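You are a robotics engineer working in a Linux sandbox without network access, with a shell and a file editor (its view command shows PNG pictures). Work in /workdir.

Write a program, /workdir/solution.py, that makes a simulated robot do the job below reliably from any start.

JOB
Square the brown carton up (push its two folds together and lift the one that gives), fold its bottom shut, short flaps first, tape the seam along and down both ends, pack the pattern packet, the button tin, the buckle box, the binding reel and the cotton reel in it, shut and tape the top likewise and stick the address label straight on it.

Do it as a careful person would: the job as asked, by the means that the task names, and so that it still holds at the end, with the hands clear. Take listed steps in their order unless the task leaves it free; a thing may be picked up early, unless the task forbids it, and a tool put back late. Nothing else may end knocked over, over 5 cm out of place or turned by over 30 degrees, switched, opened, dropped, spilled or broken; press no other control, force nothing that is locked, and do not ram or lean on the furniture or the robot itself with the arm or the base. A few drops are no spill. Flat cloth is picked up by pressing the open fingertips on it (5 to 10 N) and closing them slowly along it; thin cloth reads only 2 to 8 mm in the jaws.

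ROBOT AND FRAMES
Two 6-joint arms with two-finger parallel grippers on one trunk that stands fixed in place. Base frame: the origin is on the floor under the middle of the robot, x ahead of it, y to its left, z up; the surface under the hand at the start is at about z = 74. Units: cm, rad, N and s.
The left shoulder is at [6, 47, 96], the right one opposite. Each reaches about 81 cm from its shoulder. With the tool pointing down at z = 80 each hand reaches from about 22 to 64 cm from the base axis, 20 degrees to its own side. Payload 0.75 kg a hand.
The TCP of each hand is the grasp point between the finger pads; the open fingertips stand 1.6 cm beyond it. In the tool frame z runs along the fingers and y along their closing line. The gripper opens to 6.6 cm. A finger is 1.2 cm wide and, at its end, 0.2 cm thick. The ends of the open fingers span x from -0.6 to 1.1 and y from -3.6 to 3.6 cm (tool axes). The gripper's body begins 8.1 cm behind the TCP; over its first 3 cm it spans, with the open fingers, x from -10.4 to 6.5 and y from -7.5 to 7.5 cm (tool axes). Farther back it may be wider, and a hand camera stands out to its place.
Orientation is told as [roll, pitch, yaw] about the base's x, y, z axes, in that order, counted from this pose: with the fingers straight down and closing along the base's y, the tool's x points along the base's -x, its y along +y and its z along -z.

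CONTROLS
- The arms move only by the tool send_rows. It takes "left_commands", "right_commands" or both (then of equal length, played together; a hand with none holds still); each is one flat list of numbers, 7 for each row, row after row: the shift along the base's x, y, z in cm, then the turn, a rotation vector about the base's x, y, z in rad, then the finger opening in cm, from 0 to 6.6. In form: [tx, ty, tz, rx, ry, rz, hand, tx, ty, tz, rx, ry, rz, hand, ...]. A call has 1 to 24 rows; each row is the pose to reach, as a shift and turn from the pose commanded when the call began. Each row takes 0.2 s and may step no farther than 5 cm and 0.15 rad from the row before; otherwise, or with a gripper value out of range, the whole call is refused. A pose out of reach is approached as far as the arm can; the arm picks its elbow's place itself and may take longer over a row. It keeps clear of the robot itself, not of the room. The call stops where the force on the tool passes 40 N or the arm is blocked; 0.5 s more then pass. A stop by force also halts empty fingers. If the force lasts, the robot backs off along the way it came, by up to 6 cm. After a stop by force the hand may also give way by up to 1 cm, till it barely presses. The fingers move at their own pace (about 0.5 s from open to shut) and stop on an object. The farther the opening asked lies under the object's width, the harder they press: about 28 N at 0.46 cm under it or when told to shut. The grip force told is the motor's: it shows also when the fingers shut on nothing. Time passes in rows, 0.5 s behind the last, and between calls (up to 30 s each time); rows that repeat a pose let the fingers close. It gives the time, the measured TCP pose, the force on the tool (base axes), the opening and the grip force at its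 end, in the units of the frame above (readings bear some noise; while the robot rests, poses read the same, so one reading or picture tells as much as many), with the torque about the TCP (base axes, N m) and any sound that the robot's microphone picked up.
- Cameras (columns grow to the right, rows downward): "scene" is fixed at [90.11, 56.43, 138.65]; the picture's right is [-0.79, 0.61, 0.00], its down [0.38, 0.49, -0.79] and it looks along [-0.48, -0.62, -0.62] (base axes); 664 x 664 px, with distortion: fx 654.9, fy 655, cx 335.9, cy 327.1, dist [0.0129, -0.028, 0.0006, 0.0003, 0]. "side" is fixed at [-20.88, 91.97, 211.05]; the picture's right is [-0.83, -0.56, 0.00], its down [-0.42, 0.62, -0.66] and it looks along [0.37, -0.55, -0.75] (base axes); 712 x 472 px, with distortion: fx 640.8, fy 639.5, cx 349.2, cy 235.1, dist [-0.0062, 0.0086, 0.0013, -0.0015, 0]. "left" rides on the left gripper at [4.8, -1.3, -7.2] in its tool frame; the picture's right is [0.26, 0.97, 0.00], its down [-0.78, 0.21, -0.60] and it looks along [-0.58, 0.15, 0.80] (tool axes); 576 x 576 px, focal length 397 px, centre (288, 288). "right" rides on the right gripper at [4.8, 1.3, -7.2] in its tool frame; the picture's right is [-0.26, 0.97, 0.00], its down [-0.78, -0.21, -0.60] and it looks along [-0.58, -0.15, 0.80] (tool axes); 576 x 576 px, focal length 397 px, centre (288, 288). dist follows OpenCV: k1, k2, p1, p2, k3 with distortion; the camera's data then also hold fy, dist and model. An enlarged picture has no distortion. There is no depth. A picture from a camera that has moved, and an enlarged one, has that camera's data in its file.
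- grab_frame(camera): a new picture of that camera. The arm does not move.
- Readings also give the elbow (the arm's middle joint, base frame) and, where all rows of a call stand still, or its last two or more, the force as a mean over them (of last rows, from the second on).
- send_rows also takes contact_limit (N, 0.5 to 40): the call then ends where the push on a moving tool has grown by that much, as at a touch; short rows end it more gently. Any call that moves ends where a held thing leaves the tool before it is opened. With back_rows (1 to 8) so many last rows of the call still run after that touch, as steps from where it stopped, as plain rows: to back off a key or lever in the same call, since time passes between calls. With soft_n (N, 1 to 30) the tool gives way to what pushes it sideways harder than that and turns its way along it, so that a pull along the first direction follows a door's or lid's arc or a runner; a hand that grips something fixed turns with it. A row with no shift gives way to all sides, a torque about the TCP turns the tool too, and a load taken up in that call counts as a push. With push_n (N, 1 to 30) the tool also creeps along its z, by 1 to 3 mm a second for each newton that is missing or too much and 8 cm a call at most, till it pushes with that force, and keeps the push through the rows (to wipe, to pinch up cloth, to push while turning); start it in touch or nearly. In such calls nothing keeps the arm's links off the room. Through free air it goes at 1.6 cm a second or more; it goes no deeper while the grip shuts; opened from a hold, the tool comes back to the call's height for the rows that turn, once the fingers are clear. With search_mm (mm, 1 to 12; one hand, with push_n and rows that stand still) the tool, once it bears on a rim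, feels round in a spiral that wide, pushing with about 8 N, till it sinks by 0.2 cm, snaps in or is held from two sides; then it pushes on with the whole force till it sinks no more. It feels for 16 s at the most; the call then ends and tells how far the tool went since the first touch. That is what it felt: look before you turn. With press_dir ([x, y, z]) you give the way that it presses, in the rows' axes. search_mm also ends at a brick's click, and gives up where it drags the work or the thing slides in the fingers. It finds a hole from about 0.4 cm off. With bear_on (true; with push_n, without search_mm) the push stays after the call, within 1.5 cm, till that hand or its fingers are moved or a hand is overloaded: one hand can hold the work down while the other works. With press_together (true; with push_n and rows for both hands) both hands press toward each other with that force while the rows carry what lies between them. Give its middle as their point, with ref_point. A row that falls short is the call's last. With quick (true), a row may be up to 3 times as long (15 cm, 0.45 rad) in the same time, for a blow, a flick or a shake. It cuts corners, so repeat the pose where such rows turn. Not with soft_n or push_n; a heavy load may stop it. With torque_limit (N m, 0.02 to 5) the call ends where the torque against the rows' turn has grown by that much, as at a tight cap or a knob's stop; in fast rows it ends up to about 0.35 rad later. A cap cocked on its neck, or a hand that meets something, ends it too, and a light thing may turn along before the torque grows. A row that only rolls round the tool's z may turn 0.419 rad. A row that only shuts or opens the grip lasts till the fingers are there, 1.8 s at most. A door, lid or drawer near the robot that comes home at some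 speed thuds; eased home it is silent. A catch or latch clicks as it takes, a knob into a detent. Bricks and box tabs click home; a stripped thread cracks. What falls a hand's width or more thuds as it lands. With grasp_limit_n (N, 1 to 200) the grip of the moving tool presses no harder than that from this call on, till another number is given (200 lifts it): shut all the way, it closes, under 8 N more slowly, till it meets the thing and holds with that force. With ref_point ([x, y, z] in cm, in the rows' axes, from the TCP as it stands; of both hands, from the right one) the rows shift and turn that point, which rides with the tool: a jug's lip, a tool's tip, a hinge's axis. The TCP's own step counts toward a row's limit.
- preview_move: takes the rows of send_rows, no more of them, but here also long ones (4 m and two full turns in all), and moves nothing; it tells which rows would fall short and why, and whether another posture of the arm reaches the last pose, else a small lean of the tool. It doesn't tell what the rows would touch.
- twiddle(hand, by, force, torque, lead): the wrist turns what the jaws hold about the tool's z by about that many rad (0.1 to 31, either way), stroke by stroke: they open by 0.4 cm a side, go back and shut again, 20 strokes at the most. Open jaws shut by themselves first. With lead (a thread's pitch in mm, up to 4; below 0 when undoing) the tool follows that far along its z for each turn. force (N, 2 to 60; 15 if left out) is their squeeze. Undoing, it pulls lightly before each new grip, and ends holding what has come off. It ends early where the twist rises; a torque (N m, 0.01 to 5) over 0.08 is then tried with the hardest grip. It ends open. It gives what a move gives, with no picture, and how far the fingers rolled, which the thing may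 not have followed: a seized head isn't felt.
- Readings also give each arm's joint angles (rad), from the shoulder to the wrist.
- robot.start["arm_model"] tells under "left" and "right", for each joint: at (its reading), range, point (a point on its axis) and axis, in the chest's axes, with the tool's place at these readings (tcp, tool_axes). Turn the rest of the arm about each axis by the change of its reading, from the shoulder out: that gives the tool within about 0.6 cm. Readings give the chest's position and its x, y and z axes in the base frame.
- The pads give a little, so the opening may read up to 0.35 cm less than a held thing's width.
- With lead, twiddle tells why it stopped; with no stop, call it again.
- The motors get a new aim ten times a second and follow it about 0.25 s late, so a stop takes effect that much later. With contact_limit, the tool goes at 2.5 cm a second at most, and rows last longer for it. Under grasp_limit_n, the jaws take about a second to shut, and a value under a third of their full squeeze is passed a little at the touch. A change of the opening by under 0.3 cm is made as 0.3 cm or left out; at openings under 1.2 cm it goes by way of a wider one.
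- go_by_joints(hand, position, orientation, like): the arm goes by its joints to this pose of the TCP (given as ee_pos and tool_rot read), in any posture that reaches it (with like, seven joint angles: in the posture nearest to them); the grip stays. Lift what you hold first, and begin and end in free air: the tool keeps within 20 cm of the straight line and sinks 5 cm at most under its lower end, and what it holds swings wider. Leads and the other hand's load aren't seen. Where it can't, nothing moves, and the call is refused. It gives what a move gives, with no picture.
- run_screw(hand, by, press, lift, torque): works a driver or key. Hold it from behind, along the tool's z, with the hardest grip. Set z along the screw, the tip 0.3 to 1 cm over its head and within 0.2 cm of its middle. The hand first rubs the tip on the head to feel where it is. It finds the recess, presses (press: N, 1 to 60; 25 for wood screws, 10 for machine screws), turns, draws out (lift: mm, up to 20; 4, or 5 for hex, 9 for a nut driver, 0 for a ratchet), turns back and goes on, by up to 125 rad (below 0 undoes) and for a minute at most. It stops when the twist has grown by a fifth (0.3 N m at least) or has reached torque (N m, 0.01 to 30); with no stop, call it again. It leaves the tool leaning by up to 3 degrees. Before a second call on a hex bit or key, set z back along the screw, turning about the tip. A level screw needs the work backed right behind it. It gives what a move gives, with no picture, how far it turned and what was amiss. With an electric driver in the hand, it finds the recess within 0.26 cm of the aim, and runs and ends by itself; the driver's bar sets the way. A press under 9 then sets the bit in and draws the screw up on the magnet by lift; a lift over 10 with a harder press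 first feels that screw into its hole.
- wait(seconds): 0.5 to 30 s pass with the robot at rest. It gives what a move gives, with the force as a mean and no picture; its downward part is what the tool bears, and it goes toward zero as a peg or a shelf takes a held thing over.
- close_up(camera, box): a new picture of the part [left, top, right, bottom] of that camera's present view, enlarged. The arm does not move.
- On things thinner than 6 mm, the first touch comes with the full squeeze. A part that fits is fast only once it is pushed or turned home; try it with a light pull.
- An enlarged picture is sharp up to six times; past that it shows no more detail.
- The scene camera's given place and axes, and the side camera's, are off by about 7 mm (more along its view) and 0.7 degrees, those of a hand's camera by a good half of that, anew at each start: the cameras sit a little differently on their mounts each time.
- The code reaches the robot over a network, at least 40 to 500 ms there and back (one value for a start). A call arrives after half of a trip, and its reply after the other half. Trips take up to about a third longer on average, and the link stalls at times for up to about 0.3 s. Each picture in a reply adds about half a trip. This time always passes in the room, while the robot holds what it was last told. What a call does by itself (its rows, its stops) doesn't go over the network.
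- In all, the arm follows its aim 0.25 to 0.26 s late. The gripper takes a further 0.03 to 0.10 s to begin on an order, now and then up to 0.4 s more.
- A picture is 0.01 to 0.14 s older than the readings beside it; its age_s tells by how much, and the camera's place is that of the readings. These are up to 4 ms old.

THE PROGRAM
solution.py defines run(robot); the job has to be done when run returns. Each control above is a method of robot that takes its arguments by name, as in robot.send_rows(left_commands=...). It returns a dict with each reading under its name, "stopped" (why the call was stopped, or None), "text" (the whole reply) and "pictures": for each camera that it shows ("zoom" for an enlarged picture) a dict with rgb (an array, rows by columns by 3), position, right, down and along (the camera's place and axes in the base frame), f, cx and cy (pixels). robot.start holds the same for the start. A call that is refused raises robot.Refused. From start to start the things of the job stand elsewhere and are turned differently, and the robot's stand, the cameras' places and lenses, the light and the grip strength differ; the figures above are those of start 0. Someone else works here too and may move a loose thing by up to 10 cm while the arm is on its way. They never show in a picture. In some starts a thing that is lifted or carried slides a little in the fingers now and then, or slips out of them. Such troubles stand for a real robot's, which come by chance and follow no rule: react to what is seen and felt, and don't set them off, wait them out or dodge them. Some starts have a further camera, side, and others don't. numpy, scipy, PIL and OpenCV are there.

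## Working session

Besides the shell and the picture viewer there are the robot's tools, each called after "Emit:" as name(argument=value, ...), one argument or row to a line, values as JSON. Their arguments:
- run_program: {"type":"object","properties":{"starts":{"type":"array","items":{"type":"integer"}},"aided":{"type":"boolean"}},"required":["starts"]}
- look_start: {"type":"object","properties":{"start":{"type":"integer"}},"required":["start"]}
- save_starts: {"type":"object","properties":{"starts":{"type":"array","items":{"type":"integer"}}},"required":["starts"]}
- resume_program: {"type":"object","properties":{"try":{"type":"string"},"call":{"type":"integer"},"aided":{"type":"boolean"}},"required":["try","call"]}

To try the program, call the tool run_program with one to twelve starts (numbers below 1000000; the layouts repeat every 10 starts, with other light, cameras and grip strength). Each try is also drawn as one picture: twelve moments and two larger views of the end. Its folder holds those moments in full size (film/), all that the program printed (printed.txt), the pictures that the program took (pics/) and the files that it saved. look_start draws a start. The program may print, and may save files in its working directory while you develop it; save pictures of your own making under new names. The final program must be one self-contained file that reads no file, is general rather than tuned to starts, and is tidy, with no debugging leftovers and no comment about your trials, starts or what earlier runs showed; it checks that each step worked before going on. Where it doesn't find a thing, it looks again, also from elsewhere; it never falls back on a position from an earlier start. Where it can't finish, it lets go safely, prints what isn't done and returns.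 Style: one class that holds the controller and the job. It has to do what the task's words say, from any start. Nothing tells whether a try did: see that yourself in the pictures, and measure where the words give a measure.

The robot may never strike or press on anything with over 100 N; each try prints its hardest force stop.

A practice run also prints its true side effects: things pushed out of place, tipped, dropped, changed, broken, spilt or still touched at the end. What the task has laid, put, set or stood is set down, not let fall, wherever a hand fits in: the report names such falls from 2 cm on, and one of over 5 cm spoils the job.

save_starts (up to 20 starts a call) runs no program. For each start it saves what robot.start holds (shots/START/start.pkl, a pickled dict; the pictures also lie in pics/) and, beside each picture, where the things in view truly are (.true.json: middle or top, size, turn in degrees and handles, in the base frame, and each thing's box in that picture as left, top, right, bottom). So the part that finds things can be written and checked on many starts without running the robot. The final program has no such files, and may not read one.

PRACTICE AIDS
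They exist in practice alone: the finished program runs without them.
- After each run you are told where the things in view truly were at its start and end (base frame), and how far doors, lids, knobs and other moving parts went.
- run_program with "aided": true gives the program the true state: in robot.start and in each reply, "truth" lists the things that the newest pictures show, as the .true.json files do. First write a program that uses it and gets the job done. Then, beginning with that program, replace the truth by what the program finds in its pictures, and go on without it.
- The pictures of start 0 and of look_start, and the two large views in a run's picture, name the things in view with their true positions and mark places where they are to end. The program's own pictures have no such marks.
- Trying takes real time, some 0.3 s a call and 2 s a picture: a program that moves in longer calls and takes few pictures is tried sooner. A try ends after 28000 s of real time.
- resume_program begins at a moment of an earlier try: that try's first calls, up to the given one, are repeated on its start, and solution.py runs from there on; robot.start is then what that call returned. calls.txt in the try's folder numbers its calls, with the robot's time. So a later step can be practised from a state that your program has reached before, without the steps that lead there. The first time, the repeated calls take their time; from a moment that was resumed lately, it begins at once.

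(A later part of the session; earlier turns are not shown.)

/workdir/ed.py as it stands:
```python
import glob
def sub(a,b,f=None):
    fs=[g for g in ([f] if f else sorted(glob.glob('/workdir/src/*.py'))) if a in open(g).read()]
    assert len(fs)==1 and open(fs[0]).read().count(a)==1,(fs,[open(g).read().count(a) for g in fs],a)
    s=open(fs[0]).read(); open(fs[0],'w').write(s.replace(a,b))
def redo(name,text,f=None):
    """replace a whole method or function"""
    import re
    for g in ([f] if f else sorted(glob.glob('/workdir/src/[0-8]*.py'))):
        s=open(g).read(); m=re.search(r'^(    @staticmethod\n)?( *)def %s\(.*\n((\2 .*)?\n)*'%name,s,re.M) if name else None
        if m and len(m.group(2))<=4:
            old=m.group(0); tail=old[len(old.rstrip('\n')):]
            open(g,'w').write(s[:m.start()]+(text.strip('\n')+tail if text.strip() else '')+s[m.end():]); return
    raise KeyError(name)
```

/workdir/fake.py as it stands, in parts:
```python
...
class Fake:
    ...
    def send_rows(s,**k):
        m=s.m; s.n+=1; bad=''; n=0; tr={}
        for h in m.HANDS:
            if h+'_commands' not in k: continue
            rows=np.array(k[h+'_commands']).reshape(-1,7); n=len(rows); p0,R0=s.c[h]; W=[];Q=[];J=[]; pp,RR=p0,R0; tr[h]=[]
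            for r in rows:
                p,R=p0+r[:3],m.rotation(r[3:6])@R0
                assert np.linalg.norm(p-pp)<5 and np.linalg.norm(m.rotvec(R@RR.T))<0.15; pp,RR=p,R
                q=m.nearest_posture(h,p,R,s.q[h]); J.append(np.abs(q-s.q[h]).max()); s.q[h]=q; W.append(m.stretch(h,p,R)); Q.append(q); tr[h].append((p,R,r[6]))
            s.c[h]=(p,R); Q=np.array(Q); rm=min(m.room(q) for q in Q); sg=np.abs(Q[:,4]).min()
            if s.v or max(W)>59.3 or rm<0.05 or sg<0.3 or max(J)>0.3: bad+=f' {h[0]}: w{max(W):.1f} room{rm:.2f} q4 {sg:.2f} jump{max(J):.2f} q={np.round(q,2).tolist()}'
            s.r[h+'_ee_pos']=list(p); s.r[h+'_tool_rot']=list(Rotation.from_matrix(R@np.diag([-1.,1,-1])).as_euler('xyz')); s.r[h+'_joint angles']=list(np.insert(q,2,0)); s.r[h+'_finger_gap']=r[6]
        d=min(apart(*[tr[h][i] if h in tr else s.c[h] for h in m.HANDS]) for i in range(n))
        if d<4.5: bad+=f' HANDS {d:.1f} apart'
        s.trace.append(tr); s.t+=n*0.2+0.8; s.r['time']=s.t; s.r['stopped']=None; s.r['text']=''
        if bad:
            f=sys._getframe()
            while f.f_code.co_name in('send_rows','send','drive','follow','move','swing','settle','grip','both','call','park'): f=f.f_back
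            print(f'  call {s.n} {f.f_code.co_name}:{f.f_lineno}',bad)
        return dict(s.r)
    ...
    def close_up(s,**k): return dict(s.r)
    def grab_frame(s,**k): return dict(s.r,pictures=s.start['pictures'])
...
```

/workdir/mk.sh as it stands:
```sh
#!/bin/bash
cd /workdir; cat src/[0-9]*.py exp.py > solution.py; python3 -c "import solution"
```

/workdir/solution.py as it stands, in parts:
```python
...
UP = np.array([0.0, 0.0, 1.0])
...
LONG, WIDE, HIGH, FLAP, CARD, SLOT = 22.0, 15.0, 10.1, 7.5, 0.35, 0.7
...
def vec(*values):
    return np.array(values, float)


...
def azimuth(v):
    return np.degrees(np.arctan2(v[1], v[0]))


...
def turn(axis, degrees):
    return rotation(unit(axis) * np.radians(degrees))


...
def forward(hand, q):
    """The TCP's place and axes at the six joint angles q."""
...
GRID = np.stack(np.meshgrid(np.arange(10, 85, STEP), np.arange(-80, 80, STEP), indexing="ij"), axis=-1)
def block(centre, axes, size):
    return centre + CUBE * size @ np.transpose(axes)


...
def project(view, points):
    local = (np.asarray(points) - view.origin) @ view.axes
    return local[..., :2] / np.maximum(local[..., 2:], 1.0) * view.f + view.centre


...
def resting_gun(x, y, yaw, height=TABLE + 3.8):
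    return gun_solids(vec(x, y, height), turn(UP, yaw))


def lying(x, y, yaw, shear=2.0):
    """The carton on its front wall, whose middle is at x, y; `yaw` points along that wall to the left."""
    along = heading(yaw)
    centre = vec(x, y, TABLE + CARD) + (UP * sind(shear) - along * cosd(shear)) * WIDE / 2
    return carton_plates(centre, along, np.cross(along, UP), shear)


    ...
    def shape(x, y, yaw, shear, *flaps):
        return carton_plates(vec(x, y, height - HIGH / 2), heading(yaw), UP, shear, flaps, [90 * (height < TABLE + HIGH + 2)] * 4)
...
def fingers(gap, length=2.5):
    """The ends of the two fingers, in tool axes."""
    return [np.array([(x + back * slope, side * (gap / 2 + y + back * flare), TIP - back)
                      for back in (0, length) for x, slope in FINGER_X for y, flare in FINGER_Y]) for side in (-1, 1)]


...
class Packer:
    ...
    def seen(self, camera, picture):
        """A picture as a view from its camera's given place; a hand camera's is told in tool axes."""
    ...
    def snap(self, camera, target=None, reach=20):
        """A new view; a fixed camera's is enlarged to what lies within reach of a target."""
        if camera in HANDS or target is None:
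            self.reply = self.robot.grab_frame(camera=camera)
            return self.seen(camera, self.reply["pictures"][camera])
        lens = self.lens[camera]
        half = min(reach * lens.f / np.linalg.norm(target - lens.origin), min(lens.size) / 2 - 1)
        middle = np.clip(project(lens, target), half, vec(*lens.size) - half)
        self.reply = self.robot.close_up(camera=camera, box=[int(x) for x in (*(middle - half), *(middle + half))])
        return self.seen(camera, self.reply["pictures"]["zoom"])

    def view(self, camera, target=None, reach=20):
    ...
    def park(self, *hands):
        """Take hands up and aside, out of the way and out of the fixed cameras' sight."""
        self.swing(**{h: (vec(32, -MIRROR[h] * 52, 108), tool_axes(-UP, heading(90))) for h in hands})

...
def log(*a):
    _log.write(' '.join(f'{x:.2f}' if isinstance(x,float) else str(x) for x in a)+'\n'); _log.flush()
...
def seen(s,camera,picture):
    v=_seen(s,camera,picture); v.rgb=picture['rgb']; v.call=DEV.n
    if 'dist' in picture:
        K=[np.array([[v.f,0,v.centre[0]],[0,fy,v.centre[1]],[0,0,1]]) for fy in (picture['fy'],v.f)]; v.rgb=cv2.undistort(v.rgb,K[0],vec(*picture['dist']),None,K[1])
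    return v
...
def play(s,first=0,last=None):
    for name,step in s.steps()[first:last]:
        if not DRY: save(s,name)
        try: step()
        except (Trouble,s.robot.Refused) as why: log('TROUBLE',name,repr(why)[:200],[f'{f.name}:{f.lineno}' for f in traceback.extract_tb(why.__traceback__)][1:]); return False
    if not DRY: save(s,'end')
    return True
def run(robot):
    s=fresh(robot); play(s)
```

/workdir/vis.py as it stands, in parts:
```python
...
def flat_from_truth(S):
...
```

```bash
cd /workdir; python3 - <<'E'
from ed import *
sub('''            self.reply = self.robot.grab_frame(camera=camera)
            return self.seen(camera, self.reply["pictures"][camera])
''','''            return self.seen(camera, self.robot.grab_frame(camera=camera)["pictures"][camera])
''')
sub('''        self.reply = self.robot.close_up(camera=camera, box=[int(x) for x in (*(middle - half), *(middle + half))])
        return self.seen(camera, self.reply["pictures"]["zoom"])
''','''        box = [int(x) for x in (*(middle - half), *(middle + half))]
        return self.seen(camera, self.robot.close_up(camera=camera, box=box)["pictures"]["zoom"])
''')
sub("except (Trouble,s.robot.Refused) as why:","except Exception as why:")
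E
cat >> fake.py <<'E'
# crude renderer: s.things = {name: [(solid, colour)]}
import cv2
def render(s,cam,box=None):
    m=s.m; pic={k:v for k,v in s.start['pictures'][cam].items() if k not in('dist','fy','model')}; H,W=pic['rgb'].shape[:2]; L=m.DEV.s.lens[cam]
    v=m.SimpleNamespace(origin=L.origin,axes=L.axes,f=L.f,centre=L.centre); extra=[]
    if cam in m.HANDS:
        p,R=m.forward(cam,s.q[cam]); v.origin,v.axes=p+R@v.origin,R@v.axes; extra=[(p+f@R.T,(30,30,30)) for f in m.fingers(s.r[cam+'_finger_gap'],7)]
    if box is not None:
        k=min(W/(box[2]-box[0]),H/(box[3]-box[1])); v.f=v.f*k; v.centre=(v.centre-(np.array(box[:2])+box[2:])/2)*k+(W/2,H/2)
    im=np.full((H,W,3),200,np.uint8); cast=np.exp([m.DEV.s.white[cam][0],0,-m.DEV.s.white[cam][1]])
    for solid,col in sorted(sum(s.things.values(),[]),key=lambda x:x[0][:,2].max())+extra:
        if ((solid-v.origin)@v.axes[:,2]).min()>1: cv2.fillConvexPoly(im,cv2.convexHull((np.clip(m.project(v,solid),-1e4,1e4)*8-4).round().astype(np.int32)),col,8,3)
    pic.update(rgb=np.clip(im*cast,0,255).astype(np.uint8),f=v.f,cx=v.centre[0],cy=v.centre[1],position=v.origin,right=v.axes[:,0],down=v.axes[:,1],along=v.axes[:,2]); return pic
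Fake.grab_frame=lambda s,camera: dict(pictures={camera:render(s,camera)},text='')
Fake.close_up=lambda s,camera,box: dict(pictures={'zoom':render(s,camera,box)},text='')
E
cat > dry.py <<'E'
# python3 dry.py [starts] [v]erbose [r]ender [q]uiet about hands
import solution as m,fake,sys,numpy as np
from vis import flat_from_truth
from solution import vec,heading,azimuth,UP,turn,block,disc
m.DRY=True; P=m.Packer; O=dict(P.__dict__); R='r' in sys.argv; CARD=(150,122,90)
def install(S,f):
    c,al,T=flat_from_truth(S%10); w=c+al*7.5; L=T['address label']
    gun=vec(*(vec(*L['centre'])+m.turn(UP,L['yaw']+91)@vec(-2.7,13,0))[:2],L['yaw']+100); P.T=T
    f.things={'carton':[(p,CARD) for p in m.lying(w[0],w[1],azimuth(al))],'gun':list(zip(m.resting_gun(*gun),[(160,108,55),(165,65,60)]))}
    f.things['board']=[(block(vec(*T['button tin']['centre'][:2],74.45),np.eye(3),(34,34,0.9)),(78,82,87))] if 0 else []
    def dr(s,fold,left,by): O['drag'](s,fold,left,by); s.rim=s.rim+left*by*0.83
    def locate(s,shape,g,*a,**k):
        f.things['carton']=[(p,CARD) for p in shape(*g[0])]; return O['locate'](s,shape,g,*a,**k) if R else vec(*g[0])
    P.drag=dr; P.locate=locate
    if not R:
        def calibrate(s): s.park(*m.HANDS); s.rim=vec(w[0],w[1],74); s.along=al; s.free=np.ones(m.GRID.shape[:2],bool)
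        def find(s,name,*a,**k): return gun if 'gun' in name else vec(*T[name]['centre'][:2],T[name]['yaw'])
        P.calibrate=calibrate; P.find=find
    try: import drymore; drymore.install(m,f,T,gun,O,R)
    except ImportError: pass
for S in [int(a) for a in sys.argv[1:] if a.isdigit()] or range(10):
    print('start',S); f=fake.Fake(S,m,'v' in sys.argv); install(S,f); f.near=1.5 if 'q' in sys.argv else 4.5
    m.run(f)
    print('  calls',f.n,'time',round(f.t),*[l for l in open('log.txt') if 'TROUBLE' in l][-1:])
E
sed -i 's/if d<4.5: bad/if d<s.near: bad/; s/max(W)>59.3/max(W)>59.7/; s/max(J)>0.3:/max(J)>0.45:/' fake.py
cat > lg.sh <<'E'
#!/bin/bash
# logs of the newest run; optional start number
n=$(ls runs | tail -1 | cut -d_ -f1); for d in runs/${n}_start${1:-*}; do echo "# $d"; sed 's/array//g; s/  */ /g; s/\[ /[/g; s/ \]/]/g; s/\. / /g; s/\.\]/]/g; s/-0 /0 /g' $d/log.txt; done
E
./mk.sh; time python3 dry.py 0 r q; cut -c1-200 log.txt; rm -f fit_*.jpg views.pkl
```

```text
start 0
  call 81 fold_long:994  HANDS 1.5 apart
  calls 82 time 209
#44 fit [40.6 -2.8 83.5] v2 m5 0.00 L90 err[-0.2  0.3 -0.2 -0.7  0. ] th=2 C[ 40.  -10.5  74.8] y84
#47 fit [40.6 -2.8 83.5] v2 m5 0.00 L90 err[-0.3  0.3 -0.2 -0.7  0. ] th=2 C[ 40.  -10.5  74.8] y84
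#62 fit [41.1  2.5 83.5 75. ] v2 m5 0.00 L129 err[ 0.9 11.1  6.8 -0.8 73. ] th=2 C[ 40.  -10.5  74.8] y84
#71 fit [ 39.5   0.  100.  113.   -0.1  -0.1   0.1   0.1] v2 m5 0.00 L145 err[ -0.5  10.5  11.8  15.7 111. ] th=2 C[ 40.  -10.5  74.8] y84
#76 fit [ 39.4   0.   99.9 113.   -0.1  -0.2   0.2   0.1] v2 m5 0.00 L145 err[ -0.5  10.6  11.8  15.7 111. ] th=2 C[ 40.  -10.5  74.8] y84
#88 fit [39.4  0.1 99.9 92.  -0.  -0.2  0.3 66. ] v2 m5 0.00 L142 err[-0.6 10.6 11.8 15.7 90. ] th=2 C[ 40.  -10.5  74.8] y84
#93 fit [39.4  0.1 99.9 92.  -0.1 -0.2  0.4 66. ] v2 m5 0.00 L142 err[-0.6 10.6 11.8 15.6 90. ] th=2 C[ 40.  -10.5  74.8] y84
#103 fit [39.3  0.1 99.9 92.  -0.2 66.   0.4 66. ] v2 m5 0.00 L126 err[-0.6 10.6 11.8 15.6 90. ] th=2 C[ 40.  -10.5  74.8] y84
#108 fit [ 39.   -5.  146.   91.9  -0.7  65.3   0.9  66. ] v2 m5 0.00 L117 err[-1.   5.5 11.8 61.7 89.9] th=2 C[ 40.  -10.5  74.8] y84
#115 fit [ 38.9  -5.  145.9  91.9  48.6  85.    0.1  85. ] v2 m5 0.00 L112 err[-1.   5.6 11.8 61.7 89.9] th=2 C[ 40.  -10.5  74.8] y84
#126 fit [ 38.9  -4.9 145.9  91.9  90.   90.   88.8  90. ] v2 m5 0.00 L96 err[-1.1  5.6 11.8 61.7 89.9] th=2 C[ 40.  -10.5  74.8] y84
real	0m10.375s
user	0m10.363s
sys	0m0.211s
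```

```bash
cd /workdir; ls runs/0{3[6-9],4,5[0-8]}*/pics/*right.png 2>/dev/null | tr '\n' ' ' | cut -c1-900; echo; ls runs/056_start15/pics/*.png | tail -32 | xargs -n1 basename | tr '\n' ' '; cat mont.py
```

```text
runs/037_start15/pics/109_right.png runs/057_start15/pics/449_right.png runs/057_start15/pics/452_right.png runs/057_start15/pics/455_right.png runs/057_start15/pics/462_right.png runs/057_start15/pics/465_right.png runs/057_start15/pics/472_right.png runs/058_start15/pics/473_right.png runs/058_start15/pics/482_right.png 

347_zoom.png 356_zoom.png 361_zoom.png 363_zoom.png 367_zoom.png 369_zoom.png 371_zoom.png 373_zoom.png 376_zoom.png 379_zoom.png 380_zoom.png 388_zoom.png 392_left.png 393_zoom.png 396_zoom.png 398_zoom.png 400_zoom.png 402_zoom.png 405_zoom.png 407_zoom.png 412_zoom.png 414_zoom.png 416_zoom.png 418_zoom.png 420_zoom.png 422_zoom.png 425_zoom.png 427_zoom.png 429_zoom.png 436_zoom.png 439_zoom.png 440_zoom.png import sys
from PIL import Image, ImageDraw
# usage: mont.py out cols size files...
out,cols,size=sys.argv[1],int(sys.argv[2]),int(sys.argv[3]); fs=sys.argv[4:]
rows=(len(fs)+cols-1)//cols
im=Image.new('RGB',(cols*size,rows*size))
for k,f in enumerate(fs):
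    a=Image.open(f).convert('RGB'); s=size/max(a.size); a=a.resize((int(a.size[0]*s),int(a.size[1]*s)),Image.LANCZOS)
    ImageDraw.Draw(a).text((3,3),f.split('/')[-1][:-4],fill=(255,255,0))
    im.paste(a,((k%cols)*size,(k//cols)*size))
im.save(out)
```

```bash
cd /workdir; R=runs/056_start15/pics; python3 mont.py v/m.png 4 330 runs/037_start15/pics/109_right.png $R/392_left.png $R/393_zoom.png $R/407_zoom.png $R/429_zoom.png $R/440_zoom.png runs/057_start15/pics/449_right.png runs/058_start15/pics/482_right.png
```

```text
(no output)
```

View /workdir/v/m.png

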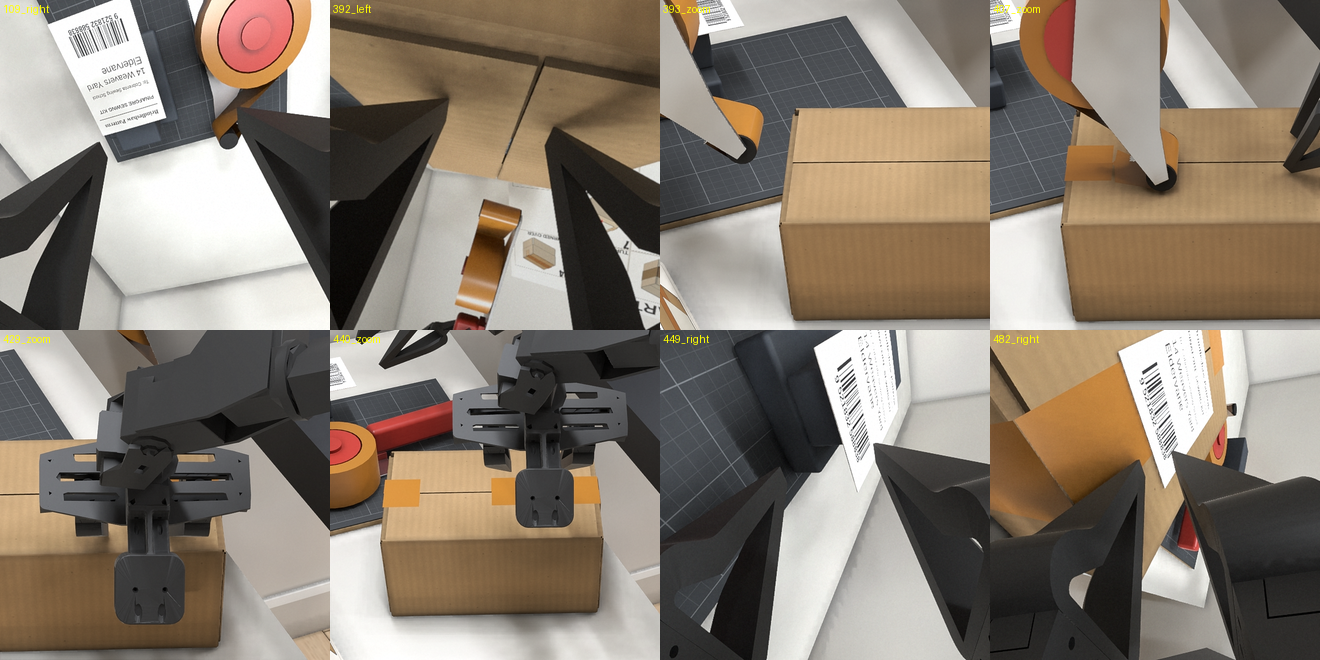

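```bash
cd /workdir; ls runs/057_start15 runs/058_start15 | tr '\n' ' '; for r in 057 058; do sed -n '/^def run(robot)/,$p' runs/${r}_start15/solution.py; done; cut -c1-150 runs/057_start15/log.txt | sed 's/  */ /g' | head -24
```

```text
runs/057_start15: calls.txt film film.png log.txt pics printed.txt rec.pkl solution.py  runs/058_start15: calls.txt film film.png log.txt pics printed.txt rec.pkl solution.py def run(robot):
    s=resumed(robot,'056_start15',387)
    def see(tag,P,cam=False):
        s.note(tag,P,9,['right']); t=truth(s).get('address label'); log('    label',t and (t['centre'],t['yaw'],t['tilt'],t['size']),'gap',s.reply['right_finger_gap'])
        if cam and not DRY: s.robot.grab_frame(camera='right')
    L=vec(51.3,-39.7,82.4); d=heading(-1); tilt=25
    R=tool_axes(d*cosd(tilt)-UP*sind(tilt),UP); tip=L-d*3.5
    s.swing(left=(vec(38,18,100),tool_axes(-UP,vec(0,1,0)),0))
    s.rewind('right',*at_tip(tip-d*4+UP*9,R),1)
    s.move(2,right=(*at_tip(tip-d*4,R),4.5)); s.settle('right'); see('pre',L,True)
    s.move(1,right=at_tip(tip,R)); see('in',L,True)
    s.grip('right',0); see('shut',L,True)
    s.move(0.7,right=at_tip(tip+UP*1.5,R)); see('1.5',L)
    s.move(1,right=at_tip(tip+UP*4,R)); see('4',L)
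    s.move(2,right=at_tip(tip+UP*11,R)); see('11',L+UP*8,True)
    c=vec(39.2,-6.8,84.55); d=heading(-22); L=c+np.cross(d,UP)*2; tip=L-d*3.5
    R=tool_axes(d*cosd(tilt)-UP*sind(tilt),UP)
    s.follow(3,right=[at_tip(vec(41,-22,94),R),at_tip(tip+UP*9,R)]); s.settle('right'); see('over',L+UP*5,True)
    s.move(1,right=at_tip(tip+UP*4,R)); see('4',L)
    s.move(1,right=at_tip(tip+UP*2,R)); see('2',L)
    s.move(0.7,right=at_tip(tip+UP*0.3,R)); see('0',L,True)
def run(robot):
    s=resumed(robot,'057_start15',417)
    def see(tag,P,cam=None):
        s.note(tag,P,11); t=truth(s).get('address label'); log('    label',t and {k:v for k,v in t.items() if k not in('name','box')},'gap',s.reply['right_finger_gap'])
        if cam and not DRY: s.robot.grab_frame(camera=cam)
    L=vec(39.0,-7.8,84.55); d=heading(-22); n=np.cross(UP,d)
    s.move(right=s.shifted('right',UP*1.0,1.5)); see('open',L)
    s.move(1,right=s.shifted('right',-d*1.5+UP*0.3)); see('back',L)
    s.move(1,right=s.shifted('right',-d*3+UP*0.3)); see('back',L,'right')
    s.move(2,right=s.shifted('right',-d*2+UP*6)); see('away',L)
    R=tool_axes(d*cosd(45)-UP*sind(45),n)
    s.follow(3,right=[(s.aim['right'][0]+vec(5,-22,4),s.aim['right'][1])])
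    h=heading(100); R=tool_axes(-h*sind(30)-UP*cosd(30),np.cross(-h,UP))
    def press(a,z,force=0,side=0): return (*at_tip(L+d*a+n*side+UP*z,R),0,-UP*force)
    s.swing(left=press(3.5,4)[:3]); s.move(2,left=press(3.5,1)); s.settle('left')
    s.follow(0.7,left=[press(3.5,0),press(3.5,0,5)]); see('press',L)
    s.follow(1.0,left=[press(3.5,0,5),press(-4.5,0,5)]); see('stroke',L)
    s.move(left=press(-4.5,6)); see('up',L,'left')
pre t520 r[ 42.4 -39.6 83.1] e[ 0. -0. 0.] F[-5 -1 4] th=90 B[] T[f90 b90 l90] C=[42.0, 0.5, 79.2] y-22 t90 
 label ([51.3, -39.7, 82.4], -91.0, 0, [7.6, 11.4, 0.0]) gap 4.49
in t522 r[ 46.3 -39.7 83. ] e[-0. -0.1 -0.1] F[-5 -1 4] th=90 B[] T[f90 l90] C=[42.0, 0.5, 79.2] y-22 t90 
 label ([51.3, -39.7, 82.4], -91.0, 0, [7.6, 11.4, 0.0]) gap 4.49
shut t524 r[ 46.5 -39.6 83.5] e[0.2 0. 0.4] F[-13 0 12] th=90 B[] T[f90 l90] C=[42.0, 0.5, 79.2] y-22 t90 
 label ([51.3, -39.8, 83.6], -91.0, 20, [7.6, 11.4, 0.0]) gap 0.39
1.5 t525 r[ 46.6 -39.7 84.7] e[ 0.3 -0.1 0.1] F[ 3 2 -6] th=90 B[] T[f90 l90] C=[42.0, 0.5, 79.2] y-22 t90 
 label ([51.6, -40.0, 83.6], -93.0, 9, [7.6, 11.4, 0.0]) gap 0.04
4 t527 r[ 46.6 -39.9 87.2] e[ 0.2 -0.3 0.1] F[ 4 1 -6] th=90 B[] T[f90 l90] C=[42.0, 0.5, 79.2] y-22 t90 
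 label ([51.2, -40.0, 84.9], -93.0, 26, [7.6, 11.4, 0.0]) gap 0.04
11 t528 r[ 46.4 -39.9 94.1] e[ 0.1 -0.2 0. ] F[ 0 1 -4] th=90 B[] T[f90 b90 l90] C=[42.0, 0.5, 79.2] y-22 t90 
 label ([50.4, -39.6, 90.8], -92.0, 40, [7.6, 11.4, 0.0]) gap 0.04
over t532 r[33.9 -6.8 94.2] e[ 0. -0. -0.] F[-2 -9 -1] th=90 B[b90 l90] T[f90 b90 l90 r90] C=[42.0, 0.5, 79.2] y-22 t90 
 label ([38.1, -7.5, 90.5], -112.0, 42, [7.6, 11.4, 0.0]) gap 0.04
4 t534 r[33.9 -6.6 89.3] e[0.1 0.2 0.1] F[1 1 4] th=90 B[b90 l90] T[f90 b90 l90 r90] C=[42.0, 0.5, 79.2] y-22 t90 
 label ([38.8, -7.7, 86.9], -112.0, 25, [7.6, 11.4, 0.0]) gap 0.04
2 t535 r[33.9 -6.7 87.3] e[0. 0.1 0.1] F[0 1 2] th=90 B[b90 l90] T[f90 b90 l90 r90] C=[42.0, 0.5, 79.2] y-22 t90 
 label ([39.0, -7.8, 85.9], -112.0, 13, [7.6, 11.4, 0.0]) gap 0.04
0 t536 r[33.9 -6.6 86.5] e[0.1 0.2 0.9] F[-3 -7 11] th=90 B[b90 l90] T[f90 b90 l90 r90] C=[42.1, 0.6, 79.2] y-21 t90 
 label ([39.0, -7.8, 85.4], -112.0, 2, [7.6, 11.4, 0.0]) gap 0.04
```

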